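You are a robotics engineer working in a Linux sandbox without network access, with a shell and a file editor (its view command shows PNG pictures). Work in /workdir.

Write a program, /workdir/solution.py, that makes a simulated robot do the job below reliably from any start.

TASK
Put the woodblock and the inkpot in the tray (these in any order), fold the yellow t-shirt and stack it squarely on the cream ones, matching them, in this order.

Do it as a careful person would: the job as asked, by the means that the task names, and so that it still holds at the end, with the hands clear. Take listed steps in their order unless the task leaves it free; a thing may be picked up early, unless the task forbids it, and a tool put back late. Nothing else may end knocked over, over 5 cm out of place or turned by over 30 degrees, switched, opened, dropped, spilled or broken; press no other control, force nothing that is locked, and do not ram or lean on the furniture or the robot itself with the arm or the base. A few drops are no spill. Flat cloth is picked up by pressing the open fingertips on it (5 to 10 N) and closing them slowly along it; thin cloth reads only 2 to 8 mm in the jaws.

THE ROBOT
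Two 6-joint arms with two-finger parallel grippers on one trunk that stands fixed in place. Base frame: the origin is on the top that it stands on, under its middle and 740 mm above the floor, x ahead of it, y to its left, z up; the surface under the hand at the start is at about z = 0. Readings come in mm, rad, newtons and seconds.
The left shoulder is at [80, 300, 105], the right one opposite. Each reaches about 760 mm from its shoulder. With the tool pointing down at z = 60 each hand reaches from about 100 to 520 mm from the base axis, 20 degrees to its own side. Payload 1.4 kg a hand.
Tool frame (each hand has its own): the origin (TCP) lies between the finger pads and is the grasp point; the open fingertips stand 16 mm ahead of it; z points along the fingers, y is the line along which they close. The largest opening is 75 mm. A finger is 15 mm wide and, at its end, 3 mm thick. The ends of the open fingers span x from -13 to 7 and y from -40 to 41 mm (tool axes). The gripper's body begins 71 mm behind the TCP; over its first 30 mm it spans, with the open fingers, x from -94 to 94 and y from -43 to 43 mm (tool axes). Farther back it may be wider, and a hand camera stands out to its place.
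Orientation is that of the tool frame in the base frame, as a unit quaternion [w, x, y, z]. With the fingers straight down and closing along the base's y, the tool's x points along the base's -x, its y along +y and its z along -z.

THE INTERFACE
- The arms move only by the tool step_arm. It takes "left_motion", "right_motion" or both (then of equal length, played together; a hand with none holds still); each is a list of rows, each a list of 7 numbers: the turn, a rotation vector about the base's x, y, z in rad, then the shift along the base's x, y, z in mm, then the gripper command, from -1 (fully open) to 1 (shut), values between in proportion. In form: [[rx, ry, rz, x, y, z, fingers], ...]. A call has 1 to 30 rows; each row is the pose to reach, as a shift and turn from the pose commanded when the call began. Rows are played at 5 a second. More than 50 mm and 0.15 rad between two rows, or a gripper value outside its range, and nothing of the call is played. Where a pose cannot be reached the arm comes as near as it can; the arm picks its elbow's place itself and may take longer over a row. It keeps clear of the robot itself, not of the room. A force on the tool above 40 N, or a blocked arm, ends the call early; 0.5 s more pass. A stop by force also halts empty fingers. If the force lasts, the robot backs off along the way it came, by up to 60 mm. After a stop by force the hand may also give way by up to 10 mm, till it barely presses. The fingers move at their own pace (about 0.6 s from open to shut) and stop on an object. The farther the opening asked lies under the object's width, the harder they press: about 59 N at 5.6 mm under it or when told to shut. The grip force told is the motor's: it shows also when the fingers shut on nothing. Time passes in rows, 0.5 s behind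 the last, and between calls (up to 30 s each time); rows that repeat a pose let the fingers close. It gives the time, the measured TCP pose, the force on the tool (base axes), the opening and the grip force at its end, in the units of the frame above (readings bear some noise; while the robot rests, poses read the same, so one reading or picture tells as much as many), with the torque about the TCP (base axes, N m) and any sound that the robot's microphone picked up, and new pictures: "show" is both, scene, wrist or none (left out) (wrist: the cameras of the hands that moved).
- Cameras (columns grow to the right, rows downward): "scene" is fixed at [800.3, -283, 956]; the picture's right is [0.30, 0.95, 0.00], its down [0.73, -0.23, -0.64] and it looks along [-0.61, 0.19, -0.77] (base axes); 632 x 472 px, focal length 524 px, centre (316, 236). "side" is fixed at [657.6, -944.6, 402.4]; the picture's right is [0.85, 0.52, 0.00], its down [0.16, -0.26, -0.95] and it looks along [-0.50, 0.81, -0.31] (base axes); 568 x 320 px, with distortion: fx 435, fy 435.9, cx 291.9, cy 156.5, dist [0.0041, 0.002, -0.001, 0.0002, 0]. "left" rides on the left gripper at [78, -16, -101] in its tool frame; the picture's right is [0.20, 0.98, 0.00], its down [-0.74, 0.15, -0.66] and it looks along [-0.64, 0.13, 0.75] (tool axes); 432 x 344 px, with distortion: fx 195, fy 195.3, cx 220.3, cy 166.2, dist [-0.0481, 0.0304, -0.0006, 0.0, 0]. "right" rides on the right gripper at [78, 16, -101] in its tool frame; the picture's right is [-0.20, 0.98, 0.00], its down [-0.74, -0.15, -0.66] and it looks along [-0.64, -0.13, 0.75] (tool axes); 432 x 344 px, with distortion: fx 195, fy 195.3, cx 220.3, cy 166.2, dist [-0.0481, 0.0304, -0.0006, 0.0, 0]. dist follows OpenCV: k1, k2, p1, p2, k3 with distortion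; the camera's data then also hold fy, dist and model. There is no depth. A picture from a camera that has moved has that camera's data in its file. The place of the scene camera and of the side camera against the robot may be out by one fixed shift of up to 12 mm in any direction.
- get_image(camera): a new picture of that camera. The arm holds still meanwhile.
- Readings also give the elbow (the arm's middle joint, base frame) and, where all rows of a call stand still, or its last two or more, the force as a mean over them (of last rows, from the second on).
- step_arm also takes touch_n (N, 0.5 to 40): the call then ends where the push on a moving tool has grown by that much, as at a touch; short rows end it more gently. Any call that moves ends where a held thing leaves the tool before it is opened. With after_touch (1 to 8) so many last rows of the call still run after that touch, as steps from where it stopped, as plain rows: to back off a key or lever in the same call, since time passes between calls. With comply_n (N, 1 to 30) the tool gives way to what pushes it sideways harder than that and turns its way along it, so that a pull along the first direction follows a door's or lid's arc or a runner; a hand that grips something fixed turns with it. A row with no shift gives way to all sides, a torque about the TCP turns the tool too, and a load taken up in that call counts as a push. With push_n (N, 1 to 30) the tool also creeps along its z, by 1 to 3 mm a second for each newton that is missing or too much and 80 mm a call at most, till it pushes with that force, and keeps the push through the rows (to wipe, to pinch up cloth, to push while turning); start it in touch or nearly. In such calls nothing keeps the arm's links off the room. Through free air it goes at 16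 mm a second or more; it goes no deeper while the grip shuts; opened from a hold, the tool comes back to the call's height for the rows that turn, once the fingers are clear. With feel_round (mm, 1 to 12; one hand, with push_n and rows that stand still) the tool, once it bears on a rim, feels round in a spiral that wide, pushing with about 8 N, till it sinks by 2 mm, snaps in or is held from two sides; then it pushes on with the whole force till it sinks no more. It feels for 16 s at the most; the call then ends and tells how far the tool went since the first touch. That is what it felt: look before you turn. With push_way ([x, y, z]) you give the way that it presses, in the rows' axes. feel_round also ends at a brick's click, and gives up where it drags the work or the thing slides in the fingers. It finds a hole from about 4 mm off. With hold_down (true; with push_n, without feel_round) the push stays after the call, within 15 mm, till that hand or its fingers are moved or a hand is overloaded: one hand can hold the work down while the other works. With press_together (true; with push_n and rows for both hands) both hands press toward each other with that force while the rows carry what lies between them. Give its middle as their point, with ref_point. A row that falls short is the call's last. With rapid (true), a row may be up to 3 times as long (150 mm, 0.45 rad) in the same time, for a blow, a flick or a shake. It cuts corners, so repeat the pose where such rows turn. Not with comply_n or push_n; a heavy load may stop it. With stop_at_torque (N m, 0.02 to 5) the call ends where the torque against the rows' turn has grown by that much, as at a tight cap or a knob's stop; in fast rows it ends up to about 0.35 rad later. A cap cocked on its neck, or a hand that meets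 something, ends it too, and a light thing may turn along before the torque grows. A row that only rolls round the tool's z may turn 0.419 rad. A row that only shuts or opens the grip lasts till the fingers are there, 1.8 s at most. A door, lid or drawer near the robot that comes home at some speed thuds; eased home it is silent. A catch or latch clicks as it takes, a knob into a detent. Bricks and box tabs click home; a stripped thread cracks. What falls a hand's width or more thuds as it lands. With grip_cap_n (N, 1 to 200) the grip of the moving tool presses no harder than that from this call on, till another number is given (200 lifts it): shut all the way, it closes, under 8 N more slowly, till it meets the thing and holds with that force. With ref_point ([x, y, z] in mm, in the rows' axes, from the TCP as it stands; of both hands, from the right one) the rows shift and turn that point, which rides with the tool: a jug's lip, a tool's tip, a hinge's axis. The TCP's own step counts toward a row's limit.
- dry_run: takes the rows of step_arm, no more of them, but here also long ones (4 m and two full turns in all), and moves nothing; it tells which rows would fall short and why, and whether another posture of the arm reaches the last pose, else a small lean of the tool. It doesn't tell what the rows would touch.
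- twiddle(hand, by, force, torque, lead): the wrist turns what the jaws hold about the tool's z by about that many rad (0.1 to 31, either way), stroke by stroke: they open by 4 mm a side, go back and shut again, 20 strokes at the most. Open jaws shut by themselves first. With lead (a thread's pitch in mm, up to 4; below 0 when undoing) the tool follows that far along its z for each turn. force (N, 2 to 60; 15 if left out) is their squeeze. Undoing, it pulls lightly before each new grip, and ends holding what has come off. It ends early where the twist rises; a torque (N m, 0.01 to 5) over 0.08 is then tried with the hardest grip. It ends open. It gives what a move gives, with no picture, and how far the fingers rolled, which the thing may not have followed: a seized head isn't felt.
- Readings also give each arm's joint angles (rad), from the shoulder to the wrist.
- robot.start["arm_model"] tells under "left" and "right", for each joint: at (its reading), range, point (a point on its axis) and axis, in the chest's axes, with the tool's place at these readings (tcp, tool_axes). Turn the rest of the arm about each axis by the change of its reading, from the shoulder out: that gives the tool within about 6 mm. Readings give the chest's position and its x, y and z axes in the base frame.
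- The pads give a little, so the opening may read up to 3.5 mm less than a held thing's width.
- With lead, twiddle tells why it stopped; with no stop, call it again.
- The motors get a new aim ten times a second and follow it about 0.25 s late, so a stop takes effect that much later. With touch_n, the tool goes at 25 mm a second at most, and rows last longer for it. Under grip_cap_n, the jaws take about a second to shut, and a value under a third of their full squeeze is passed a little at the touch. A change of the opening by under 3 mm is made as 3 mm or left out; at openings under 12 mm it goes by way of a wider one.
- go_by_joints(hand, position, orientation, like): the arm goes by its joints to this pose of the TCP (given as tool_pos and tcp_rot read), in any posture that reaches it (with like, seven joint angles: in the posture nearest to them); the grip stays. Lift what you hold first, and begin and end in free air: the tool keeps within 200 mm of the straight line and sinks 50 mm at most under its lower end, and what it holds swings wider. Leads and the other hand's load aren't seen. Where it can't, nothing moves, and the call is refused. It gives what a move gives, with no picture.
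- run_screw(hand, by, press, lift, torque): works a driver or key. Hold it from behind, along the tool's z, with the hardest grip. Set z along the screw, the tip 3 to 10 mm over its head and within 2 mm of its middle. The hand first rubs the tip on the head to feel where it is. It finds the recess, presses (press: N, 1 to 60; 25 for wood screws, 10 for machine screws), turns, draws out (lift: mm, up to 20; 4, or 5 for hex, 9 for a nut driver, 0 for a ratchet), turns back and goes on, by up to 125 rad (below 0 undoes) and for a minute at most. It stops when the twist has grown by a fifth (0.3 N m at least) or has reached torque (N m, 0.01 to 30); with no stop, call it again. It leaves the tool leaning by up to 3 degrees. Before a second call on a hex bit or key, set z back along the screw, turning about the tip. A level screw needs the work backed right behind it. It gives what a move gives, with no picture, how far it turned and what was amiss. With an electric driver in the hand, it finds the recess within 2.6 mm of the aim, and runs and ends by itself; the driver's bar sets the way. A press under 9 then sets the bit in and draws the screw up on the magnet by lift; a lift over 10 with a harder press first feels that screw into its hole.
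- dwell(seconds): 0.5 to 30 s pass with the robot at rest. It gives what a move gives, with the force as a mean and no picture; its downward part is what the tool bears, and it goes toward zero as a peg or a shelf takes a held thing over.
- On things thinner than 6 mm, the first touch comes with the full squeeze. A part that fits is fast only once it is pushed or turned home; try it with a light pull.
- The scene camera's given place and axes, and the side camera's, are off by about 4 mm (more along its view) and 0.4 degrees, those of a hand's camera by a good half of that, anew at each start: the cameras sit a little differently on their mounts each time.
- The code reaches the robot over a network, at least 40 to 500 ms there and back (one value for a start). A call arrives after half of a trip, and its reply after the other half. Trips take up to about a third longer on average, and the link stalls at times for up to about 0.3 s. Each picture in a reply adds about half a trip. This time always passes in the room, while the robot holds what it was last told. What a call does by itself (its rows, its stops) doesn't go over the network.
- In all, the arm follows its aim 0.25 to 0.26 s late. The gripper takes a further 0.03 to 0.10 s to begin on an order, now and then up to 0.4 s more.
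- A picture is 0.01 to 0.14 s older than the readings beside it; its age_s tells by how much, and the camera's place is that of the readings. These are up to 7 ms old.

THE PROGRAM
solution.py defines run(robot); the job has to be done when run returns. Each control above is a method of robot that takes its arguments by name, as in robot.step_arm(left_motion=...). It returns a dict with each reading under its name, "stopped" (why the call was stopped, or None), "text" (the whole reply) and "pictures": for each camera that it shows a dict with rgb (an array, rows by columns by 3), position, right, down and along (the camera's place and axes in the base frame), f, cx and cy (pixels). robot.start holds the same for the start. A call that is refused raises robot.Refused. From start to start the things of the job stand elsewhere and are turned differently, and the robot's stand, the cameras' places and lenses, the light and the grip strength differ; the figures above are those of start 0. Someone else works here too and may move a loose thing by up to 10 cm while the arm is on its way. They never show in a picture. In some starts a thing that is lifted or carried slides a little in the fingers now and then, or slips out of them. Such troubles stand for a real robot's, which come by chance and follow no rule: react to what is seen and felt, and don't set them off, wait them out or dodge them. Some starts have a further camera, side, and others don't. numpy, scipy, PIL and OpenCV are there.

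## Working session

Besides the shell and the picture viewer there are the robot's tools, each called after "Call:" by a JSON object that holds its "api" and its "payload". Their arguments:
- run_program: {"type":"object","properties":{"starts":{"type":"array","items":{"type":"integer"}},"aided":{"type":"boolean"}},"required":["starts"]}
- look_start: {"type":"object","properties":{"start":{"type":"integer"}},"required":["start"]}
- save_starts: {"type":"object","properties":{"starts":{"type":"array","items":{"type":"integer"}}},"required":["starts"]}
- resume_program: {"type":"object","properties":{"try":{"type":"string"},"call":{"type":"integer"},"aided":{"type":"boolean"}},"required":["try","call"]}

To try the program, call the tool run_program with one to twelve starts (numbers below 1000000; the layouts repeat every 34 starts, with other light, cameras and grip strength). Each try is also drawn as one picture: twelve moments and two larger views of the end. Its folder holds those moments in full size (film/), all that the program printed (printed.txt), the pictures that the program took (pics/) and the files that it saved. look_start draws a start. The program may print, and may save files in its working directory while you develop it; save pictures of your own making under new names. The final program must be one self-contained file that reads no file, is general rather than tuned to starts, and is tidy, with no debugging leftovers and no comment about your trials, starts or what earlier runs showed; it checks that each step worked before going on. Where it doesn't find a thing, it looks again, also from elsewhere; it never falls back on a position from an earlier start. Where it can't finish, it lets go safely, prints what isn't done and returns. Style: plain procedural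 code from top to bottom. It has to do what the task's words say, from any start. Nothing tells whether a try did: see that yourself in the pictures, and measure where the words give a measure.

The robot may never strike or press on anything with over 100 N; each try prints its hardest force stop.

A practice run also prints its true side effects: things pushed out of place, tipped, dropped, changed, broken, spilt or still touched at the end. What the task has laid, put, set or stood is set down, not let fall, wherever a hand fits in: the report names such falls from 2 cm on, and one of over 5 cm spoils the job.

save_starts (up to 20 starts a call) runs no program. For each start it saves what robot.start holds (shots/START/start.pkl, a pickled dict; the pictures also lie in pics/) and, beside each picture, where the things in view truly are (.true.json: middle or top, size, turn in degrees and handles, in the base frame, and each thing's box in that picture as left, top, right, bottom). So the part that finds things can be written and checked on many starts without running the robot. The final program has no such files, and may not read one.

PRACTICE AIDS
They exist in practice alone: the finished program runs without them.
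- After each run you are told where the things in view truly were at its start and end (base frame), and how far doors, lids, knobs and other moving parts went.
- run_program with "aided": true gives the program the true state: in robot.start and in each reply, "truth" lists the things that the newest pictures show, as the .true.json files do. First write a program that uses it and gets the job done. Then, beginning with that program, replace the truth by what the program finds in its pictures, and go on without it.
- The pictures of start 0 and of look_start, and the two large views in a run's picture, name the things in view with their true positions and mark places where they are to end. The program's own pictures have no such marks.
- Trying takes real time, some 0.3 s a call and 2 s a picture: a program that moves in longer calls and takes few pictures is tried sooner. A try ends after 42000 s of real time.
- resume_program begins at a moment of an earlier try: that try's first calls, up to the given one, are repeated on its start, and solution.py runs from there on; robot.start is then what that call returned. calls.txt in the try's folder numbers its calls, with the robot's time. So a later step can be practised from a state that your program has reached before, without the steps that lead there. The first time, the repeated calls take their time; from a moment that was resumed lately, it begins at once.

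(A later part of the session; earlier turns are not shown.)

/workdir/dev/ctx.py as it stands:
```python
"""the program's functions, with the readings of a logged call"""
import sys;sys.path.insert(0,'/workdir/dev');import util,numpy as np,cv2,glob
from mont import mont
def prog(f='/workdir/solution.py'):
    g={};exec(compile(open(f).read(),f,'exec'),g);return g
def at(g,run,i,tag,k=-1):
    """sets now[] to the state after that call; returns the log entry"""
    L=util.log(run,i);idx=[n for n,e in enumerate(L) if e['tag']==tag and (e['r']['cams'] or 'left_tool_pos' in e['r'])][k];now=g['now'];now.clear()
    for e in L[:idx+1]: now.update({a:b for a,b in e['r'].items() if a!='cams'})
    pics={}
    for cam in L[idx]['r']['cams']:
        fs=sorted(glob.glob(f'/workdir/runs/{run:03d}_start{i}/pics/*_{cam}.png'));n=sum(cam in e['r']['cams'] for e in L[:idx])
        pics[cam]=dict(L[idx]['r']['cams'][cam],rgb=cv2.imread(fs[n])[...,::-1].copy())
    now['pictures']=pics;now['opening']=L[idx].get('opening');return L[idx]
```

```bash
cd /workdir; cat src/p_probe.py
```

```text
# ---------------------------------------------------------------- probe
import pickle,time,os
LOG=[];TRUTH={};TAG=['start'];VAR={}
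class Spy:
    def __init__(s,robot): s.r=robot;s.start=robot.start;s.Refused=robot.Refused;s.keep(robot.start,None)
    def keep(s,r,args):
        for x in r.get('truth') or []:
            n=x['name']
            if n=='tray' and 'top' in x: n='traytop'
            if n.startswith('folded'): n='cream%d'%(x['centre'][2]>30)
            TRUTH[n]=x
        q={k:v for k,v in r.items() if k!='pictures'};q['cams']={c:{k:v for k,v in p.items() if k!='rgb'} for c,p in (r.get('pictures') or {}).items()}
        LOG.append(dict(tag=TAG[0],args=args,r=q,wall=time.time(),strain=now.pop('strain',None),opening=dict(now.get('opening',{}))))
        with open('log.pkl','wb') as f: pickle.dump(LOG,f)
        if r.get('stopped') or 'out of reach' in r.get('text','') and TAG[0]!='dry': print('STOP',TAG[0],r.get('stopped'),[l[:170] for l in r['text'].split('\n') if 'out of reach' in l])
        r=dict(r);r.setdefault('pictures',{});return r
    def step_arm(s,**k): return s.keep(s.r.step_arm(**k),k)
    def get_image(s,**k): return s.keep(s.r.get_image(**k),k)
    def dry_run(s,**k): return s.keep(s.r.dry_run(**k),k)
def tag(t): TAG[0]=t
def note(*a): LOG[-1].setdefault('notes',[]).append(a)
def say(*a): note(*a);print(*[np.round(x,1) if isinstance(x,(float,np.ndarray,np.floating)) else x for x in a])
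def side():
    if 'side' in now['robot'].start['pictures']: now['robot'].get_image(camera='side')

def press_and_close(hands,force,style):
    rows={}
    for hand in hands:
        tip,axes,w=tip_of(hand),tool_axes(hand),now['opening'][hand]
        if style==0: ws=[w]*4+list(np.linspace(w,0,6)[1:]);js=[0]*9
        elif style==1: ws=[w]*3+list(np.linspace(w,0,7)[1:])+[0];js=[0,0,0]+[.4,-.4]*3+[0]
        else: ws=[w]*3+[w*.6,w*.25,0];js=[0]*6
        rows[hand]=[(tip+j*axes[:,0]*[1,1,0],axes,o) for o,j in zip(ws,js)]
    t=now['time_s'];play(rows,push_n=force,push_way=[0,0,-1],show='wrist')
    say(TAG[0],round(now['time_s']-t),*[now[h+'_grip_width'] for h in hands])

def pinch(name,spots,shirt,z_edge,guess,force=7,slack=20,z0=0):
    """spots: hand -> (point, closing, opening)"""
    for attempt in range(2):
        cost,yaws,leans=best_grips({h:grip_options(h,(*p,z0),yaws_for(h,p,c,slack)) for h,(p,c,o) in spots.items()});note(spots,cost,yaws,leans);tag(name+'_hover')
        move({h:swing(h,(*spots[h][0],110+z0/2),yaws[h],spots[h][2])+[(*spots[h][0],36+z0)] for h in spots},500,leans,1,show='wrist')
        offs={h:np.zeros(2) if shirt is None else hand_offset(h,shirt,z_edge[h],guess)-guess for h in spots};note(name,'offs',[offs[h].round().tolist() for h in spots],'cost',cost,[int(v) for v in leans.values()])
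        tag(name+'_down');move({h:[(*(spots[h][0]+np.clip(offs[h],-10,10)/2),7+z0)] for h in spots},100,leans,show='wrist')
        tag(name+'_pinch');press_and_close(list(spots),force,VAR['style'] if attempt==0 else 0)
        if all(now[h+'_grip_width']>1 for h in spots): return True
        tag(name+'_again');let_go(list(spots))
    raise Trouble(name)

def stow(name,slot,pile):
    h='left';tr=TRUTH['tray'];tf=(*tr['centre'][:2],tr['yaw']%180)
    for attempt in range(4):
        x=TRUTH[name];c=np.array(x['centre'][:2])
        if name=='inkpot': opts=[(grip_options(h,(*c,6),yaws_for(h,c,radial(h,c)+90,40))[0][:3],42)]
        else: opts=[(grip_options(h,(*c,4),yaws_for(h,c,x['yaw']+d,0))[0][:3],w) for d,w in((90,36),(0,48))]
        (cost,yaw,lean),w=min(opts,key=lambda o:o[0][0]+(o[1]==48)*.6);z=10 if name=='inkpot' else 2;L={h:lean};note(name,cost,yaw,lean,w)
        tag(name+'_hover');move({h:swing(h,(*c,TRAVEL),yaw,75)+[(*c,62)]},500,L,1,show='both')
        if np.linalg.norm(c-TRUTH[name]['centre'][:2])>5: say(name,'moved');continue
        tag(name+'_down');move({h:[(*c,z+3)]},150,L,1,show='wrist')
        tag(name+'_grip');play({h:[(tip_of(h),tool_axes(h),0)]*2},grip_cap_n=40,show='wrist');z=tip_of(h)[2];wd=now['left_grip_width']
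        g=placed(tf,slot,0);y2=min([radial(h,g)+wrap(tf[2]-90+k-radial(h,g)) for k in(0,180)],key=lambda y:abs(y-radial(h,g)))
        tag(name+'_carry');ok=move({h:[(*c,z+20),(*c,z+40),(*placed(tf,135,-15),z+40,y2),(*g,z+40)]},160,L,1,show='both')
        if not ok or now['left_grip_width']<20: say(name,'lost',TRUTH[name]['centre']);let_go([h],75);tag('relook');clear_view(pile+[0,150,0],400,500,['left']);continue
        tag(name+'_set');move({h:[(*g,z+10)]},80,L,1,show='wrist');z2=tip_of(h)[2]
        tag(name+'_let');let_go([h],w+12);note(name,'lean',lean,'w',w,wd,'z',z,z2,'f',now['left_force']);return

def fold_place(board,side):
    X,Y,A=np.meshgrid(np.arange(220,420,10.),np.arange(-520,60,10.),np.arange(-10,41,5.),indexing='ij')
    def at(s,v): a=np.radians(A);return np.stack([X+s*np.cos(a)-v*np.sin(a),Y+s*np.sin(a)+v*np.cos(a)],-1)
    reach=lambda h,s,v:np.linalg.norm(at(s,v)-BASE[h][:2],axis=-1);over=lambda v,k:(np.maximum(v,0)/k)**2
    front=max(480,placed(board,180,0)[0])
    cost=over(reach('left',*{'A':(158,78*side),'B':(5,76*side),'C':(165,120)}[VAR['how']])-560,30)+over(reach('left',-50,100)-560,30)+over(205-reach('right',5,88*side),12)+over(reach('right',5,88*side)-440,20)
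    cost+=over(200-reach('right',-50,-100),20)+over(150-reach('right',-50,100),25)+over(at(178,-165)[...,0]-front+10,25)+over(at(178,165)[...,0]-front+10,25)
    for s,v in((178,175),(90,225),(-30,175)): cost+=over(in_frame(board,at(s,v))[...,1]+120,15)
    cost+=((A-board[2]+20*(VAR['how']=='B'))/(60 if VAR['how']!='B' else 15))**2+(in_frame(board,at(0,0))[...,1]/500)**2
    k=np.unravel_index(cost.argmin(),cost.shape);return np.array([X[k],Y[k],A[k]])

def probe_dry(k):
    """how near to its base the right hand can go"""
    h='right';hd=[-30,-60][k%2];tag('dry0');move({h:swing(h,(*(BASE[h][:2]+260*unit(hd)),170),hd,75)},500);tag('dry')
    for lean,roll in [[(0,0),(-10,0),(-20,0)],[(-30,0),(-40,0),(10,0)],[(0,80),(0,-80),(-20,30)]][k//2%3]:
        rs=np.arange(220,90,-5.);A=attitude(hd+roll,lean,0);tips=[np.array([*(BASE[h][:2]+r*unit(hd)),3]) for r in rs]
        now['robot'].dry_run(right_motion=[[*Rotation.from_matrix(A@tool_axes(h).T).as_rotvec().tolist(),*(t-TIP*A[:,2]-now[h+'_tool_pos']).tolist(),0] for t in tips]);note('near',hd,lean,roll,rs,[float(arm_shape(h,t,A)[0]) for t in tips])

CAMS={19:710,15:620,13:4,1:674,3:854,18:-38,26:-89,25:1099,6:735,17:810,24:873,9:-138}
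def run(robot):
    now.update(robot.start);now.update(robot=Spy(robot),opening={h:75. for h in HANDS},scene=robot.start['pictures']['scene'])
    try: job()
    except Exception as e:
        import traceback;print('TROUBLE',repr(e)[:200],traceback.extract_tb(e.__traceback__)[1].lineno)
    with open('log.pkl','wb') as f: pickle.dump(LOG,f)

def job():
    me=min(CAMS,key=lambda k:abs(CAMS[k]-now['scene']['position'][0]));k=list(CAMS).index(me)
    VAR.update(how=os.environ.get('HOW') or 'AAAACACCCCAA'[k],drag=int(me not in(19,13,18)),style=[2,0,2][k%3],inset=[8,14,4,8][k%4],v=[108,108,98][k%3],v1=[220,220,150,220][k%4],force=[7,10][k%2],fin=[16,16,26][k//2%3],v2=[200,140][k//6]);say('me',me,*VAR.values())
    b=TRUTH['stock board'];board=np.array([*b['centre'][:2],b['yaw']%180-90]);b=TRUTH['cream1'];pile=np.array([*b['centre'][:2],b['yaw']%180-90])
    tag('look0');clear_view(board+[0,100,0],400,500);probe_dry(k)
    stow('inkpot',-40,pile);stow('woodblock',40,pile)
    play({'left':[(tip_of('left')+[0,0,1],tool_axes('left'),49)]},grip_cap_n=200)
    y=TRUTH['yellow t-shirt'];oc=np.array(y['own_corners']);ad=heading_of(oc[2]-oc[3])-heading_of([144,-145]);heap=np.array([*y['centre'][:2],ad])
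    tag('look1');shirt=shirt_map(clear_view(heap,400,400),4)
    C=placed(heap,80,-76);pinch('cuff',{'right':(C,ad-30+90,36)},None,None,None,slack=30)
    edge=placed(board,0,-110)[1];T=np.array([320,max(min(edge-30,40),C[1]+150)]);yaw=here('right')[3];y2=max(-95,radial('right',T)-100)
    w1=C+60*unit(95 if C[0]>230 or C[1]>-300 else 50);w2=np.array([335,max(w1[1]+30,T[1]-130)]);w3=T-[0,45]
    if VAR['drag']: T[0]=255;w2=np.array([350,max(w1[1]+30,T[1]-150)]);w3=T+[28,-36];y2=max(-95,radial('right',T)-100)
    note('drag',C,w1,w2,T,yaw,y2)
    tag('drag');move({'right':[(*C,134),(*w1,134),(*w2,134,(yaw+y2)/2),(*w3,125,y2),(*T,8)]},250,{'right':0},show='scene')
    tag('drag_let');let_go(['right'])
    tag('look2');shirt=shirt_map(clear_view((T[0]-40,T[1]-200,0),300,450),4);misfit,collar=find_collar(shirt);neck=np.array(TRUTH['yellow t-shirt']['neck'][:2])
    guess=neck-placed(collar,6,0) if not os.environ.get('Q') else now['robot'].r.err[:2];say('collar',misfit,collar,'guess',guess)
    if np.linalg.norm(guess)>35: raise Trouble('no collar')
    spots={}
    for h,v in(('left',VAR['v']),('right',-VAR['v'])):
        u=edge_along(shirt,placed(collar,0,v),collar[2],60);u0=10+(VAR['v']-67)*.58;u=u0 if not abs(u-u0)<15 else u;note('edge',h,u)
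        spots[h]=(placed(collar,u+VAR['inset'],v)+guess,collar[2],32)
    pinch('shoulder',spots,shirt,{'left':4,'right':4},guess)
    sd=-1 if pile[1]>200 else 1;O=fold_place(board,sd);sep=np.linalg.norm(tip_of('left')[:2]-tip_of('right')[:2])+8;note('O',O,'sep',sep)
    mid=(tip_of('left')[:2]+tip_of('right')[:2])/2;turn=O[2]-collar[2];yaws={h:here(h)[3]+turn for h in HANDS}
    way=lambda pts:{h:[(*placed(O,s,v*sep/2),z,yaws[h]) for s,z in pts] for h,v in(('left',1),('right',-1))}
    w=way([(40,300),(-20,455),(-50,440)])
    tag('hang');move({h:[(*tip_of(h)[:2],90)]+w[h] for h in HANDS},300,wait=3,show='both');side()
    y=TRUTH['yellow t-shirt'];note('hang',[(tip_of(h).round().tolist(),now[h+'_grip_width']) for h in HANDS],np.array(y['own_corners']).tolist())
    leans=best_grips({h:grip_options(h,way([(0,0)])[h][0][:3],[(yaws[h],0)]) for h in HANDS})[2]
    tag('half');move(way([(-15,390),(215,168),(215,163),(10,14),(0,6)]),VAR['v1'],leans,show='wrist')
    O2=np.array([*(tip_of('left')[:2]+tip_of('right')[:2])/2,heading_of(tip_of('left')-tip_of('right'))-90]);note('O2',O2,tip_of('left'),tip_of('right'))
    tag('half_let');let_go(HANDS)
    z0=0;how=VAR['how']
    for rnd in range(2):
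        tag('look3');shirt=shirt_map(clear_view((*placed(O2,65,0),O2[2]),300,420),8+z0);side();y=TRUTH['yellow t-shirt'];F=O2-[*guess,0]
        vs=np.array([-120,-70,0,70,120] if not z0 else [-30,0,40,80,110])
        far=np.array([300-edge_along(shirt,placed(F,300,v),F[2]+180,250) for v in vs]);near=np.array([edge_along(shirt,placed(F,-120,v),F[2],200)-120 for v in(-100,-54,0,54,100)])
        note('half far',far,'near',near,'hem,cuffs,neck',in_frame(O2,y['own_corners']+[y['neck']]).round().tolist(),y['top_z'])
        ok=np.isfinite(far);slope,s1=np.polyfit(vs[ok],far[ok],1) if ok.sum()>1 else (0,180)
        if rnd or in_frame(O2,y['neck'])[0]<-16 and how!='C': break
        spots={h:(placed(O2,s1+slope*v-14,v),O2[2],40) for h,v in(('left',120),('right',-120))};pinch('fold',spots,shirt,{'left':10,'right':10},guess,VAR['force'])
        O3=O2
        if how=='C': O3=np.array([*placed(pile,-78,-45*sd),pile[2]]);z0=48
        yaws={h:here(h)[3]+O3[2]-O2[2] for h in HANDS};way=lambda F,pts:{h:[(*placed(F,s,v*124),z,yaws[h]) for s,z in pts] for h,v in(('left',1),('right',-1))}
        leans=best_grips({h:grip_options(h,way(O3,[(178,z0)])[h][0][:3],[(yaws[h],0)]) for h in HANDS})[2]
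        tag('refold_hang');move({h:[w[:3] for w in way(O2,[(s1-20,50),(s1-90,170),(40,260+z0)])[h]]+way(O3,[(-35,275+z0),(-50,255+z0)])[h] for h in HANDS},300,wait=3,show='both');side()
        tag('refold');move(way(O3,[(-45,212+z0),(160,22+z0),(170,7+z0)]),220,leans,show='wrist');tag('refold_let');let_go(HANDS);O2=O3
    s0,v0=in_frame(O2,y['neck'])-[6,0];s_r=max(s0+48,min(in_frame(O2,y['own_corners'][:2])[:,0].max()+22,s0+70));s_l=s1+slope*80*sd
    if how=='A': s_l-=VAR['fin'];spots={'left':(placed(O2,s_l,v0+78*sd),O2[2],40),'right':(placed(O2,s_r,v0+88*sd),O2[2]+90,45)}
    if how=='B': s_l,s_r=s_r-6,s_l-27;spots={'left':(placed(O2,s_l,v0+76*sd),O2[2],36),'right':(placed(O2,s_r,v0+88*sd),O2[2]+90,45)}
    if how=='C': s_l-=27;spots={'left':(placed(O2,s_l,v0+88*sd),O2[2]+90,45),'right':(placed(O2,s_r,v0+88*sd),O2[2]+90,45)}
    note('side',s0,s1,s_r,s_l)
    pinch('side',spots,shirt,{'left':8+z0,'right':8+z0},guess,VAR['force'],15,z0)
    m=(s0+s1)/2;along={'left':s_l-m,'right':s_r-m};yaws={h:here(h)[3]+pile[2]-O2[2] for h in HANDS}
    way=lambda pts:{h:[(*placed(pile,along[h],s*sd),48+z,yaws[h]) for s,z in pts] for h in HANDS}
    w=way([(90,350)]);tag('hang2')
    move({h:[(*tip_of(h)[:2],60+z0),(*(tip_of(h)[:2]+(60 if how=='B' else -50)*sd*unit(O2[2]+90)),250),(*(tip_of(h)[:2]*.6+np.array(w[h][0][:2])*.4),398)]+w[h] for h in HANDS},250,wait=4,show='both');side()
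    y=TRUTH['yellow t-shirt'];note('hang2',[(tip_of(h).round().tolist(),now[h+'_grip_width']) for h in HANDS],np.array(y['own_corners']).tolist())
    tag('final');move(way([(70,319),(-100,168),(-100,164),(64,19),(66,12)] if sd>0 else [(60,309),(-30,229),(-65,174),(-50,114),(64,19),(66,12)]),VAR['v2'],show='both');note('tips',[[*in_frame(pile,tip_of(h)).round().tolist(),round(tip_of(h)[2])] for h in HANDS])
    tag('final_let');let_go(HANDS,35)
    tag('look4');clear_view(pile,330,300);side();y=TRUTH['yellow t-shirt'];say('end',in_frame(pile,y['corners']+[y['neck']]).round().tolist(),y['top_z'])
    tag('look5');p=placed(pile,60,0);move({'left':swing('left',(*p,190),radial('left',p),40)},500,show='wrist')
```

```bash
cd /workdir; cat dev/cloth.py dev/lab.py dev/t5.py dev/replay.py
```

```text
"""local two-layer shirt (XPBD) + rasteriser"""
import numpy as np,cv2
from scipy.spatial import Delaunay
from jit import jit,arr
H0=11.5
def pattern():
    half=[((0,56),'s'),((42,142),'s'),((122,246),'o'),((192,192),'s'),((176,165),'s'),((440,165),'o')]
    pts=[(np.array(p,float),k) for p,k in half];pts+=[(np.array([p[0],-p[1]]),k) for (p,_),k in zip(pts[::-1],['s','s','o','s','s','n'])]
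    out=[];key={};U=[];side=[];T=[]
    for face,depth in ((1,58),(-1,13)):
        B=[];seam=[]
        for i,(p,k) in enumerate(pts):
            q=pts[(i+1)%len(pts)][0]
            if k=='n':
                t=np.linspace(0,np.pi,200);c=np.stack([depth*np.sin(t),-56*np.cos(t)],1);s=np.r_[0,np.cumsum(np.linalg.norm(np.diff(c,axis=0),axis=1))];n=round(s[-1]/H0)
                seg=[c[np.searchsorted(s,s[-1]*j/n)] for j in range(n)]
            else: n=max(1,round(np.linalg.norm(q-p)/H0));seg=[p+(q-p)*j/n for j in range(n)]
            B+=seg;seam+=[k=='s' or j==0 for j in range(n)]
        B=np.array(B);poly=B.astype(np.float32)
        rg=np.random.RandomState(face+5)
        G=np.array([(u+(j%2)*H0/2,j*H0*.866) for j in range(-26,27) for u in np.arange(0,440,H0)])+rg.randn(53*39,2)*.5
        G=G[[cv2.pointPolygonTest(poly,tuple(map(float,g)),True)>H0*.55 for g in G]]
        Q=np.vstack([B,G])
        for it in range(6):
            t=Delaunay(Q).simplices;t=t[[cv2.pointPolygonTest(poly,tuple(map(float,c)),True)>1 for c in Q[t].mean(1)]]
            if it==5: break
            s=np.zeros_like(Q);n=np.zeros(len(Q))
            for a in range(3): np.add.at(s,t[:,a],Q[t].sum(1)-Q[t[:,a]]);np.add.at(n,t[:,a],2)
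            Q[len(B):]=(s/n[:,None])[len(B):]
        ix=[]
        for j,q in enumerate(Q):
            sm=j<len(B) and seam[j];k=(round(q[0],2),round(q[1],2))
            if sm and k in key: ix.append(key[k]);continue
            ix.append(len(U));U.append(q);side.append(0 if sm else face)
            if sm: key[k]=ix[-1]
        a,b=Q[t[:,1]]-Q[t[:,0]],Q[t[:,2]]-Q[t[:,0]];f=(a[:,0]*b[:,1]-a[:,1]*b[:,0])*face<0;t[f]=t[f][:,::-1]
        T+=[(*np.array(ix)[x],face) for x in t]
    return np.array(U),np.array(side),np.array(T)
UV,SIDE,TRI=pattern();N=len(UV);NT=len(TRI)
ed={}
for t in TRI:
    for k in range(3): ed.setdefault(tuple(sorted((t[k],t[(k+1)%3]))),[]).append(t[(k+2)%3])
rg=np.random.RandomState(0);EL=list(ed);rg.shuffle(EL);NE=len(EL);BL=[(*e,*ed[e]) for e in EL if len(ed[e])==2];NB=len(BL)
X=arr('X',N,'v');P=arr('P',N,'v');V=arr('V',N,'v');E=arr('E',2*NE,'i');RL=arr('RL',NE,'f');BI=arr('BI',4*NB,'i');BK=arr('BK',2*NB,'v');T=arr('T',4*NT,'i');TG=arr('TG',4*NT,'v')
HEAD=arr('HEAD',32768,'i');NEXT=arr('NEXT',NT,'i');CEN=arr('CEN',NT,'v');MAXC=200000;CI=arr('CI',2*MAXC,'i');CS=arr('CS',MAXC,'f');K=arr('K',16,'i');F=arr('F',16,'f')
BOX=arr('BOX',64,'v');AT=arr('AT',256,'i');AW=arr('AW',256,'v');AP=arr('AP',256,'v');AV=arr('AV',256,'v')
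UVV=arr('UVV',N,'v');UVT=arr('UVT',NT,'v');UVV[:,:2]=UV;UVV[:,2]=SIDE;UVT[:,:2]=UV[TRI[:,:3]].mean(1);UVT[:,2]=TRI[:,3]
E[:]=np.array(EL).ravel();RL[:]=[np.linalg.norm(UV[a]-UV[b]) for a,b in EL];BI[:]=np.array(BL).ravel();T[:]=TRI.ravel()
def cot(a,b): return a@b/abs(a[0]*b[1]-a[1]*b[0])
def area(a,b): return abs(a[0]*b[1]-a[1]*b[0])/2
MASS=sum(area(UV[t[1]]-UV[t[0]],UV[t[2]]-UV[t[0]]) for t in TRI)/N;DT=1/1500
KS=[];AS=[]
for a,b,c,d in BL:
    e=UV[b]-UV[a];c1,c2,c3,c4=cot(e,UV[c]-UV[a]),cot(e,UV[d]-UV[a]),cot(-e,UV[c]-UV[b]),cot(-e,UV[d]-UV[b])
    KS.append([c1/(c1+c3),c2/(c2+c4),(c1+c3)/np.sqrt(e@e),(c2+c4)/np.sqrt(e@e),e@e]);AS.append(area(e,UV[c]-UV[a])+area(e,UV[d]-UV[a]))
KS=np.array(KS);AS=np.array(AS)
def material(c=15,mu_t=.5,mu_c=.6,damp=3.,squash=.3,th=2.):
    p,q,a,b,ee=KS.T;den=a*a+b*b+(a*p+b*q)**2+(a*(1-p)+b*(1-q))**2+MASS*AS/ee/(9810*c**3*DT*DT)
    BK[:NB]=np.stack([p,q,a/den,b/den],1)
    F[:6]=[mu_t,mu_c,1-damp*DT,squash,th,0]
@jit
def geom():
    for t in range(0,4*NT,4):
        a=X[T[t]];u=X[T[t+1]]-a;v=X[T[t+2]]-a;n=cross(u,v);s=1/(dot(n,n)+1e-6)
        TG[t]=a;TG[t+1]=n*sqrt(s);TG[t+2]=cross(v,n)*s;TG[t+3]=cross(n,u)*s
@jit
def broad():
    geom()
    for i in range(32768): HEAD[i]=-1
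    for t in range(NT):
        c=(X[T[4*t]]+X[T[4*t+1]]+X[T[4*t+2]])*.333333;CEN[t]=c;c=c*.08
        h=(int(c.x)&31)|((int(c.y)&31)<<5)|((int(c.z)&31)<<10);NEXT[t]=HEAD[h];HEAD[h]=t
    m=0
    for i in range(N):
        p=X[i];c=p*.08;cx=int(c.x);cy=int(c.y);cz=int(c.z)
        for z in range(cz-1,cz+2):
            for y in range(cy-1,cy+2):
                for x in range(cx-1,cx+2):
                    t=HEAD[(x&31)|((y&31)<<5)|((z&31)<<10)]
                    while t>=0:
                        r=p-CEN[t]
                        if dot(r,r)<130:
                            q=4*t;r=p-TG[q];d=dot(r,TG[q+1]);u=dot(r,TG[q+2]);v=dot(r,TG[q+3])
                            if abs(d)<6 and min(u,v,1-u-v)>-.33 and T[q]!=i and T[q+1]!=i and T[q+2]!=i and m<MAXC:
                                CI[2*m]=i;CI[2*m+1]=q;CS[m]=1.
                                r=UVV[i]-UVT[t]
                                if d<0 or r.x*r.x+r.y*r.y<70 and UVV[i].z*UVT[t].z<0: CS[m]=-1.
                                m+=1
                        t=NEXT[t]
    K[0]=m
@jit
def sub():
    g=vec(0,0,-9810*1.0)*DT;f=F[2];sq=F[3]*.5;th=F[4]
    for i in range(N):
        v=(V[i]+g)*f;P[i]=X[i];X[i]=X[i]+v*DT
    for k in range(NB):
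        q=4*k;a=BI[q];b=BI[q+1];c=BI[q+2];d=BI[q+3];w=BK[k];o=X[a]
        e=X[b]-o;u=cross(e,X[c]-o);v=cross(X[d]-o,e);s=1/sqrt(vec(dot(u,u),dot(v,v),dot(e,e),1)+1e-4);u=u*s.x;v=v*s.y
        h=sqrt(max(dot(u,v)*.5+.5,1e-4));h=min(max(dot(cross(u,v),e)*s.z/(2*h*(1+h)),-1),1);h=h*(4-.86*h*h)
        u=u*(h*w.z);v=v*(h*w.w)
        X[c]+=u;X[d]+=v;r=u*w.x+v*w.y;X[b]-=r;X[a]=o-u-v+r
    for k in range(NE):
        a=E[2*k];b=E[2*k+1];r=X[b]-X[a];e=1-RL[k]/sqrt(dot(r,r));r=r*max(e*.5,e*sq)
        X[a]+=r;X[b]-=r
    for k in range(K[2]):
        q=AT[k];a=T[q];b=T[q+1];c=T[q+2];w=AW[k];AP[k]+=AV[k]
        r=(AP[k]-X[a]*w.x-X[b]*w.y-X[c]*w.z)*w.w
        X[a]+=r*w.x;X[b]+=r*w.y;X[c]+=r*w.z
    geom()
    for k in range(K[0]):
        i=CI[2*k];q=CI[2*k+1];r=X[i]-TG[q];n=TG[q+1]*CS[k];h=dot(r,n)
        if h>th+.3: continue
        u=dot(r,TG[q+2]).x;v=dot(r,TG[q+3]).x;w=1-u-v;o=min(u,v,w)
        if o<-.03:
            if h<0: CS[k]=-CS[k]
            if o<-.2: continue
        u=max(u,0);v=max(v,0);w=max(w,0);s=1/(u+v+w);u*=s;v*=s;w*=s
        a=T[q];b=T[q+1];c=T[q+2];r=X[i]-X[a]*w-X[b]*u-X[c]*v
        if o<-.03:
            h=sqrt(dot(r,r))+1e-6;n=r/h
        else: h=dot(r,n)
        if h>=th: continue
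        e=min(th-h,1.);m=r-(P[i]-P[a]*w-P[b]*u-P[c]*v);mn=dot(m,n);m=m-n*mn
        e=min(e,max(-mn,0)+.06)
        r=(n*e-m*min(1,F[1]*e/(sqrt(dot(m,m))+1e-9)))/(1+u*u+v*v+w*w)
        X[i]+=r;X[a]-=r*w;X[b]-=r*u;X[c]-=r*v
    for k in range(0,4*K[1],4):
        o=BOX[k];hs=BOX[k+1];ax=BOX[k+2];ay=vec(-ax.y,ax.x,0);rad=BOX[k+3].x
        for i in range(N):
            r=X[i]-o
            if r.z>hs.z+rad: continue
            r=vec(dot(r,ax),dot(r,ay),r.z);r=r-min(max(r,-hs),hs);h=sqrt(dot(r,r))
            if h>=rad or h<1e-6: continue
            n=(ax*r.x+ay*r.y+vec(0,0,r.z))/h;e=rad-h;m=X[i]-P[i];m=m-n*dot(m,n)
            X[i]+=n*e-m*min(1,BOX[k+3].y*e/(sqrt(dot(m,m))+1e-9))
    top=0.
    for i in range(N):
        v=(X[i]-P[i])/DT;V[i]=v;top+=dot(v,v)
    F[5]=sqrt(top/N)
@jit
def advance(n:int):
    for j in range(n):
        broad()
        for k in range(10): sub()
def boxes(L):
    """(centre, half size, yaw deg, rounding, mu)"""
    for k,(c,h,yaw,rad,mu) in enumerate(L):
        BOX[4*k:4*k+4]=[[*c,0],[*(np.array(h)-rad),0],[np.cos(np.radians(yaw)),np.sin(np.radians(yaw)),0,0],[rad+1,mu,0,0]]
    K[1]=len(L)
def flat(p,yaw):
    c,s=np.cos(np.radians(yaw)),np.sin(np.radians(yaw))
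    X[:,0]=p[0]+c*UV[:,0]-s*UV[:,1];X[:,1]=p[1]+s*UV[:,0]+c*UV[:,1];X[:,2]=2.3+1.2*SIDE;V[:]=0
def hits(p):
    """layers under the point p, top first: (z, triangle, weights)"""
    A=X[TRI[:,:3],:3].astype(float);u=A[:,1]-A[:,0];v=A[:,2]-A[:,0];r=np.array(p[:2])-A[:,0,:2];d=u[:,0]*v[:,1]-u[:,1]*v[:,0]+1e-9
    a=(r[:,0]*v[:,1]-r[:,1]*v[:,0])/d;b=(u[:,0]*r[:,1]-u[:,1]*r[:,0])/d;W=np.stack([1-a-b,a,b],1)
    return sorted([(W[t]@A[t,:,2],t,W[t]) for t in np.where(W.min(1)>=0)[0]],key=lambda x:-x[0])
def near(u,v,face=1): return int(np.argmin(np.hypot(UV[:,0]-u,UV[:,1]-v)+1000*(SIDE==-face)))
# ---- rasteriser: screen triangles -> triangle id and weights per pixel
MW=1400;ZB=arr('ZB',MW*1000,'f');IB=arr('IB',MW*1000,'v');SV=arr('SV',3*NT+9000,'v')
@jit
def raster(n:int,w:int,h:int):
    for i in range(w*h): ZB[i]=0.
    for t in range(n):
        a=SV[3*t];b=SV[3*t+1];c=SV[3*t+2];lo=min(a,b,c);hi=max(a,b,c)
        if lo.z<=0: continue
        u=b-a;v=c-a;d=1/(u.x*v.y-u.y*v.x+1e-9)
        for y in range(max(int(lo.y)+1,0),min(int(hi.y)+1,h)):
            for x in range(max(int(lo.x)+1,0),min(int(hi.x)+1,w)):
                rx=x-a.x;ry=y-a.y;p=(rx*v.y-ry*v.x)*d;q=(u.x*ry-u.y*rx)*d
                if min(p,q,1-p-q)>=-1e-4:
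                    z=a.z+p*u.z+q*v.z
                    if z>ZB[y*w+x]: ZB[y*w+x]=z;IB[y*w+x]=vec(p*b.z/z,q*c.z/z,t)
def texture(face):
    im=np.zeros((450,520,3),np.uint8);im[:]=(225,185,70);c=lambda u,v:(int(v+260),int(u));dk=(170,135,50)
    cv2.line(im,c(418,-170),c(418,170),dk,2)
    for r in (0,): cv2.ellipse(im,c(0,0),(78,80 if face>0 else 30),0,0,180,dk,3)
    for s in (1,-1): cv2.polylines(im,[np.array([c(26,130*s),c(90,131*s),c(140,142*s),c(172,166*s)])],False,dk,2);cv2.line(im,c(92,232*s),c(175,186*s),dk,2)
    if face>0:
        for v in range(-55,56,11): cv2.line(im,c(128+v*.15,v-6),c(172+v*.15,v+4),(70,105,60),5)
    return im
TEX=np.stack([texture(1),texture(-1)]).astype(np.float32)
def draw(project,eye,w,h,extra=None,tint=False):
    """project(points)->(x,y,1/depth); extra=(triangles n,3,3 ; colours n,3). Returns rgb, mask, 1/depth"""
    A=X[:,:3].astype(float);S=project(A)[TRI[:,:3]].reshape(-1,3)
    if extra is not None: S=np.vstack([S,project(extra[0].reshape(-1,3))])
    SV[:len(S),:3]=S;raster(len(S)//3,w,h)
    z=ZB[:w*h].reshape(h,w).copy();m=z>0;I=IB[:w*h].reshape(h,w,4)[m];t=I[:,2].astype(int);col=np.zeros((len(t),3));c=t<NT
    fn=np.cross(A[TRI[:,1]]-A[TRI[:,0]],A[TRI[:,2]]-A[TRI[:,0]]);vn=np.zeros_like(A)
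    for k in range(3): np.add.at(vn,TRI[:,k],fn)
    tc=t[c];W=np.stack([1-I[c,0]-I[c,1],I[c,0],I[c,1]],1)[...,None];v=TRI[tc,:3]
    n=(vn[v]*W).sum(1);n/=np.linalg.norm(n,axis=1,keepdims=True)+1e-9;uv=(UV[v]*W).sum(1);out=((eye-A[v[:,0]])*fn[tc]).sum(1)>0;n[~out]*=-1
    back=(TRI[tc,3]<0)|~out;tx=TEX[back.astype(int),np.clip(uv[:,0],0,449).astype(int),np.clip(uv[:,1]+260,0,519).astype(int)]
    if tint: tx[TRI[tc,3]<0]*=[1,.72,.9];tx[abs(uv[:,1])>131+np.clip(uv[:,0]-110,0,70)*.6]*=[.8,1,2.4]
    col[c]=tx*(.55+.47*np.clip(n@[.35,.3,.887],-.5,1))[:,None]
    if extra is not None: col[~c]=extra[1][t[~c]-NT]
    im=np.zeros((h,w,3),np.float32);im[m]=col
    return im,m,z
def view(c,look=(0,0,-1),up=(-1,0,0),mm=700,n=420,extra=None):
    a=np.array(look,float);a/=np.linalg.norm(a);r=np.cross(a,up);r/=np.linalg.norm(r);d=np.cross(a,r);eye=np.array(c)-a*4000;k=2*n/mm*4000
    def project(A): A=A-eye;z=A@a;return np.stack([n+k*(A@r)/z,n+k*(A@d)/z,1/z],1)
    im,m,z=draw(project,eye,2*n,2*n,extra,True);im[~m]=(110,125,110)
    dep=np.where(m,1/np.maximum(z,1e-9),4600).astype(np.float32);im*=np.clip(1-np.clip(dep-cv2.GaussianBlur(cv2.erode(dep,np.ones((3,3))),(0,0),2)-2,0,8)/20,0,1)[...,None]
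    return cv2.resize(np.clip(im,0,255).astype(np.uint8),(n,n),interpolation=cv2.INTER_AREA)[...,::-1].copy()
material()
if __name__=='__main__':
    import time;from mont import mont
    print(N,NT,NE,NB);boxes([((0,0,-50),(2000,2000,50),0,8,.5)]);flat((100,0),0);t=time.time();advance(150);print(time.time()-t,K[0],F[5],X[:,2].max(),np.ptp(X[UV[:,0]>400,1]))
    ims=[view((320,0,0)),view((320,0,0),(-1,.5,-.5),(0,0,1))]
    k=0;J=[near(97,235),near(97,-235)]
    for j in J:
        for z,t,w in hits(X[j]): AT[k]=4*t;AW[k]=[*w,1/(w@w)];AP[k]=[*X[j,:2],z,0];k+=1
    K[2]=k
    for d,s in (((0,0,450),2),((0,0,0),1.5),((-100,0,-100),1),((-345,0,-345),2),((0,0,0),.5)):
        AV[:k,:3]=np.array(d)/(s*1500);t=time.time();advance(int(s*150));print((time.time()-t)/s,K[0],F[5],X[:,2].min(),X[:,2].max())
        ims.append(view(X[:,:3].mean(0),(-1,.7,-.5),(0,0,1)))
    K[2]=0;advance(150);print(F[5],X[:,2].max());ims.append(view(X[:,:3].mean(0)))
    mont(ims,'/workdir/pics/m.png',4,420)
"""strategy bench: two point-like hands on the local shirt"""
from cloth import *
import cloth
from mont import mont
from scipy.spatial.transform import Rotation as Rot
from kin import *
A3=lambda *a:np.array(a,float)
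def tool(yaw,tilt=0): return Rz(np.radians(yaw))@Ry(-np.radians(tilt))@DOWN
HANDS={h:dict(p=A3(0,0,900),R=DOWN,at=[]) for h in 'lr'};IMS=[];LAB=[];EXTRA=[None]
def boxtris(c,h,yaw,col):
    v=np.array([[x,y,z] for x in(-1,1) for y in(-1,1) for z in(-1,1)])*h@Rz(np.radians(yaw)).T+c
    f=[(1,3,7,5,1),(0,1,3,2,.7),(4,5,7,6,.8),(0,1,5,4,.6),(2,3,7,6,.75)]
    return np.array([v[[q[0],q[k],q[k+1]]] for q in f for k in(1,2)]),np.array([np.array(col)*q[4] for q in f for k in(1,2)])
def world(front=530,pile=(380,30,0)):
    B=[((front-1000,0,-50),(1000,2000,50),0,15,F[0]),((pile[0],pile[1],22),(114,94,26),pile[2],8,F[1])]
    boxes(B);t=[boxtris(B[0][0],B[0][1],0,(120,150,125)),boxtris(B[1][0],B[1][1],B[1][3-1],(235,230,220))];EXTRA[0]=(np.vstack([x[0] for x in t]),np.vstack([x[1] for x in t]))
def tick():
    k=0
    for H in HANDS.values():
        for t,w,q,cur in H['at']:
            new=H['p']+H['R']@q;AT[k]=4*t;AW[k]=[*w,1/(w@w)];AP[k,:3]=cur;AV[k,:3]=(new-cur)/50;cur[:]=new;k+=1
    K[2]=k;advance(5)
def wait(s):
    for _ in range(round(s*30)): tick()
def go(l=None,r=None,v=250,dl=None,dr=None):
    """straight moves; dl, dr: rotation vectors (deg)"""
    G={h:(HANDS[h]['p'].copy(),HANDS[h]['R'],A3(*p),np.radians(d if d is not None else [0,0,0])) for h,p,d in(('l',l,dl),('r',r,dr)) if p is not None}
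    n=int(max(np.linalg.norm(g[2]-g[0]) for g in G.values())/v*30)+3;s=0
    ts=np.convolve(np.r_[np.zeros(4),np.arange(1,n+1)/n,np.ones(4)],np.ones(5)/5,'valid')
    for s in ts:
        for h,(p0,R0,p1,d) in G.items(): HANDS[h]['p']=p0+(p1-p0)*s;HANDS[h]['R']=Rot.from_rotvec(d*s).as_matrix()@R0
        tick()
def pinch(l=None,r=None,w=45,layers=99):
    """l, r: (x, y, heading of closing line)"""
    J=[]
    for h,a in(('l',l),('r',r)):
        if a is None: continue
        R=tool(a[2]-90);p=A3(a[0],a[1],0);hs=hits(p);z0=hs[-1][0]-1 if hs else 0;p[2]=z0+16;HANDS[h].update(p=p,R=R,at=[])
        for x in(-6,5):
            for s in(-1,0,1):
                c=p+R@[x,s*w/2,0];hs=hits(c)[:layers];n=len(hs)
                for k,(z,t,wt) in enumerate(hs):
                    cur=A3(c[0],c[1],z);q0=R.T@(cur-p);m=n-1-k
                    q1=A3(x,s*(1.6+2.2*m),16-1.5-2*m) if s else A3(x,0,16-w/2+1-2.2*m)
                    HANDS[h]['at'].append([t,wt,q0.copy(),cur]);J.append((HANDS[h]['at'][-1],q0,q1,A3(x,s*w/2,16-1.2-2.1*m),s))
    for u in np.arange(1,7)/6:
        for a,q0,q1,qp,s in J: a[2][:]=q0+(qp-q0)*u
        tick()
    for u in np.arange(1,25)/24:
        for a,q0,q1,qp,s in J: a[2][:]=qp+(q1-qp)*(u if s else np.sqrt(1-(1-u)**2))
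        tick()
def let(hs='lr'):
    for h in hs: HANDS[h]['at']=[]
    wait(.8)
def shot(tag,kind='t',mm=650):
    c=(X[:,:3].min(0)+X[:,:3].max(0))/2
    for k in kind: IMS.append(view(c,*{'t':((0,0,-1),(-1,0,0)),'o':((-1,.6,-.55),(0,0,1)),'b':((1,-.5,-.4),(0,0,1)),'x':((-1,0,-.12),(0,0,1)),'y':((0,1,-.12),(0,0,1)),'n':((1,0,-.12),(0,0,1))}[k],mm=mm,n=320,extra=EXTRA[0]));LAB.append(tag)
def done(cols=6,out='/workdir/pics/m.png'): mont(IMS,out,cols,320,LAB)
def at(u,v): return X[near(u,v),:3].astype(float)
def save(f): np.save(f,X)
def load(f): X[:]=np.load(f);V[:]=0
def height(c,yaw=0,n=200):
    """height map (2 mm cells, rows along the axis) and the u,v,face seen there"""
    R=Rz(np.radians(yaw))
    def project(A): A=(A-[c[0],c[1],0])@R;return np.stack([n/2+A[:,1]/2,n/2+A[:,0]/2,(A[:,2]+1000)/1000],1)
    _,m,z=draw(project,A3(c[0],c[1],5000),n,n);t=IB[:n*n].reshape(n,n,4)[...,2].astype(int)*m
    return np.where(m,z*1000-1000,0),m,UVT[t]
def judge(c,yaw=0,z0=48):
    z,m,uv=height(c,yaw);r,k=np.nonzero(m);x,y=(r-100)*2.,(k-100)*2.;inner=cv2.erode(m.astype(np.uint8),np.ones((15,15)))>0
    g=np.hypot(*np.gradient(z,2));A=(X[:,:3]-[c[0],c[1],0])@Rz(np.radians(yaw));nk=(A[near(0,60)]+A[near(0,-60)])/2
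    ys=[y[(x>a)&(x<a+30)] for a in(-90,60)]
    return dict(W=np.ptp(y),L=np.ptp(x),y0=y.min(),y1=y.max(),x0=x.min(),x1=x.max(),wn=np.ptp(ys[0]),wf=np.ptp(ys[1]),fill=100*m.sum()*4/np.ptp(x)/np.ptp(y),neck=nk[1]-(y.min()+y.max())/2,top=z.max()-z0,med=np.median(z[m])-z0,sd=z[inner].std(),steep=100*(g[inner]>.58).mean())
def fmt(d): return ' '.join('%s %.0f'%kv for kv in d.items())
def path(f,pts,v=200):
    """smooth run through (s,z) points; f(s,z)->(left,right)"""
    pts=np.array(pts,float);d=np.r_[0,np.cumsum(np.linalg.norm(np.diff(pts[:,:2],axis=0),axis=1)+1e-3)];n=int(d[-1]/v*30)+1
    Q=np.stack([np.interp(np.r_[np.zeros(5),np.linspace(0,d[-1],n),np.full(5,d[-1])],d,pts[:,k]) for k in range(pts.shape[1])],1)
    Q=np.stack([np.convolve(Q[:,k],np.ones(6)/6,'valid') for k in range(Q.shape[1])],1);R0={h:HANDS[h]['R'] for h in 'lr'}
    for q in Q:
        o=f(*q)
        for k,h in enumerate('lr'):
            HANDS[h]['p']=A3(*o[k])
            if len(o)>2: HANDS[h]['R']=Rot.from_rotvec(np.radians(o[2])).as_matrix()@R0[h]
        tick()
from lab import *
import sys,os
MAT=[(15,.5,.6),(13,.8,.4),(17,.4,.8)];mi=int(sys.argv[1]);mat=MAT[mi];material(*mat);px,py=380,130;world(900,(px,py,0))
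f='/tmp/G%d.npy'%mi
if not os.path.exists(f):
    flat((150,-330),0);wait(.8);u,v=34,100
    pinch((*at(u,v)[:2],0),(*at(u,-v)[:2],0),w=40);sep=2*v+3
    F2=lambda s,z,t=0:((230+s,-330+sep/2,z),(230+s,-330-sep/2,z),(0,-t,0))
    go(*F2(100,460)[:2],dl=(0,-40,0),dr=(0,-40,0));go(*F2(-60,440)[:2]);wait(.7)
    path(F2,[(-60,440,0),(-25,402,0),(200,185,0),(205,175,0),(10,30,-40),(0,22,-40)],220);let();save(f)
for name,(hl,inl,hr,inr,w) in eval(open('/tmp/var.txt').read()).items():
    load(f);x0,x1=at(0,60)[0],X[:,0].max();yc=at(100,0)[1]
    pinch((x1-inl,yc+88,hl),(x0+inr,yc+88,hr),w=w);d=x1-inl-x0-inr;xn=px-112+inr;xf=xn+d
    go((x1-inl,yc,380),(x0+inr,yc,380));go((xf,py+90,410),(xn,py+90,410));wait(1);shot('hang','x',500)
    F2=lambda s,z,t=0:((xf,py+s,48+z),(xn,py+s,48+z))
    path(F2,[(90,362,0),(70,335,0),(-100,180,0),(64,35,0),(66,28,0)],200)
    let();shot(name,'tx',330);print(mi,name,fmt(judge((px,py))))
done(3,'/tmp/o%d.png'%mi)
"""real rows of run 6 on the local cloth, drawn from the real cameras"""
import os,sys;os.environ['Q']='1'
from ctx import *
import sim,lab,cloth
from lab import X,V,Rz,Rot
g=prog('/workdir/dev/probe006.py');mat=eval(sys.argv[1]);ims=[];labs=[];np.set_printoptions(precision=0,suppress=True,linewidth=200)
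def both(s,i,tag,k,cam,P,mm):
    at(g,6,i,tag,k);p=g['now']['pictures'][cam];a=util.crop(p,P,mm,300);q=dict(p,dist=None)
    def project(A): d=A-q['position'];z=d@q['along'];return np.c_[(util.proj(q,A)-util.proj(q,P))*300/mm*((P-q['position'])@q['along'])/q['f']+150,1/z]
    im,m,z=cloth.draw(project,q['position'],300,300);im[~m]=(120,130,120);ims.extend([a,np.clip(im,0,255).astype(np.uint8)[...,::-1].copy()]);labs.extend(['%d %s'%(i,tag),'local'])
for i in map(int,sys.argv[3:]):
    s=sim.Sim(i,g);cloth.material(*mat);p=s.T['cream1'];lab.world(s.front,(*p['centre'][:2],p['yaw']-90));s.dragged=True;s.picture=lambda n:None;L=util.log(6,i)
    N={n[0]:n[1:] for e in L[::-1] for n in e.get('notes',[]) if isinstance(n[0],str)};col=N['collar'][1]+[*N['collar'][3],0]
    cloth.flat(col[:2],col[2]);lab.world(2000,(-900,0,0));lab.wait(.6);go=False
    def pose(r,h): return np.array(r[h+'_tool_pos']),Rot.from_quat(np.roll(r[h+'_tcp_rot'],-1)).as_matrix()
    for e in L:
        if 'left_tool_pos' not in e['r']: continue
        go=go or e['tag']=='shoulder_pinch'
        if go:
            a=dict(e['args']);a.pop('show',None)
            for h in sim.HS:
                s.c[h]=(*pose(last['r'],h),last['opening'][h]);m=a.get(h+'_motion')
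                if m:
                    m=np.array(m);err=pose(e['r'],h)[0]-s.c[h][0]-m[-1,3:6];m[:,3:6]+=np.linspace(0,1,len(m)+1)[1:,None]*err*[1,1,'push_n' not in a];a[h+'_motion']=m.tolist()
            s.step_arm(**a);P=(s.c['left'][0]+s.c['right'][0])/2
            if e['tag']=='hang':
                both(s,i,'hang',-1,'side',P-[0,0,200],560);lab.world(s.front,(*p['centre'][:2],p['yaw']-90));O=N['O'][0]
                print(i,'hang hem',[[*g['in_frame'](O,c).round().astype(int).tolist(),int(c[2])] for c in (lab.at(440,-166),lab.at(440,166))],'real',[[*g['in_frame'](O,c).round().astype(int).tolist(),int(c[2])] for c in N['hang'][1][:2]])
            if e['tag']=='half_let':
                lab.wait(1);O2=N['O2'][0];A=g['in_frame'](O2,X[:,:2]);both(s,i,'look3',0,'scene',np.array([*g['placed'](O2,70,0),10]),480)
                print('   far',A[abs(A[:,1])<30,0].max().round(),'near',A[:,0].min().round(),'top',X[:,2].max().round(),'real',N['half far'][0][2],N['half far'][2].min(),N['half far'][5]);break
        last=e
mont(ims,sys.argv[2],4,300,labs)
```

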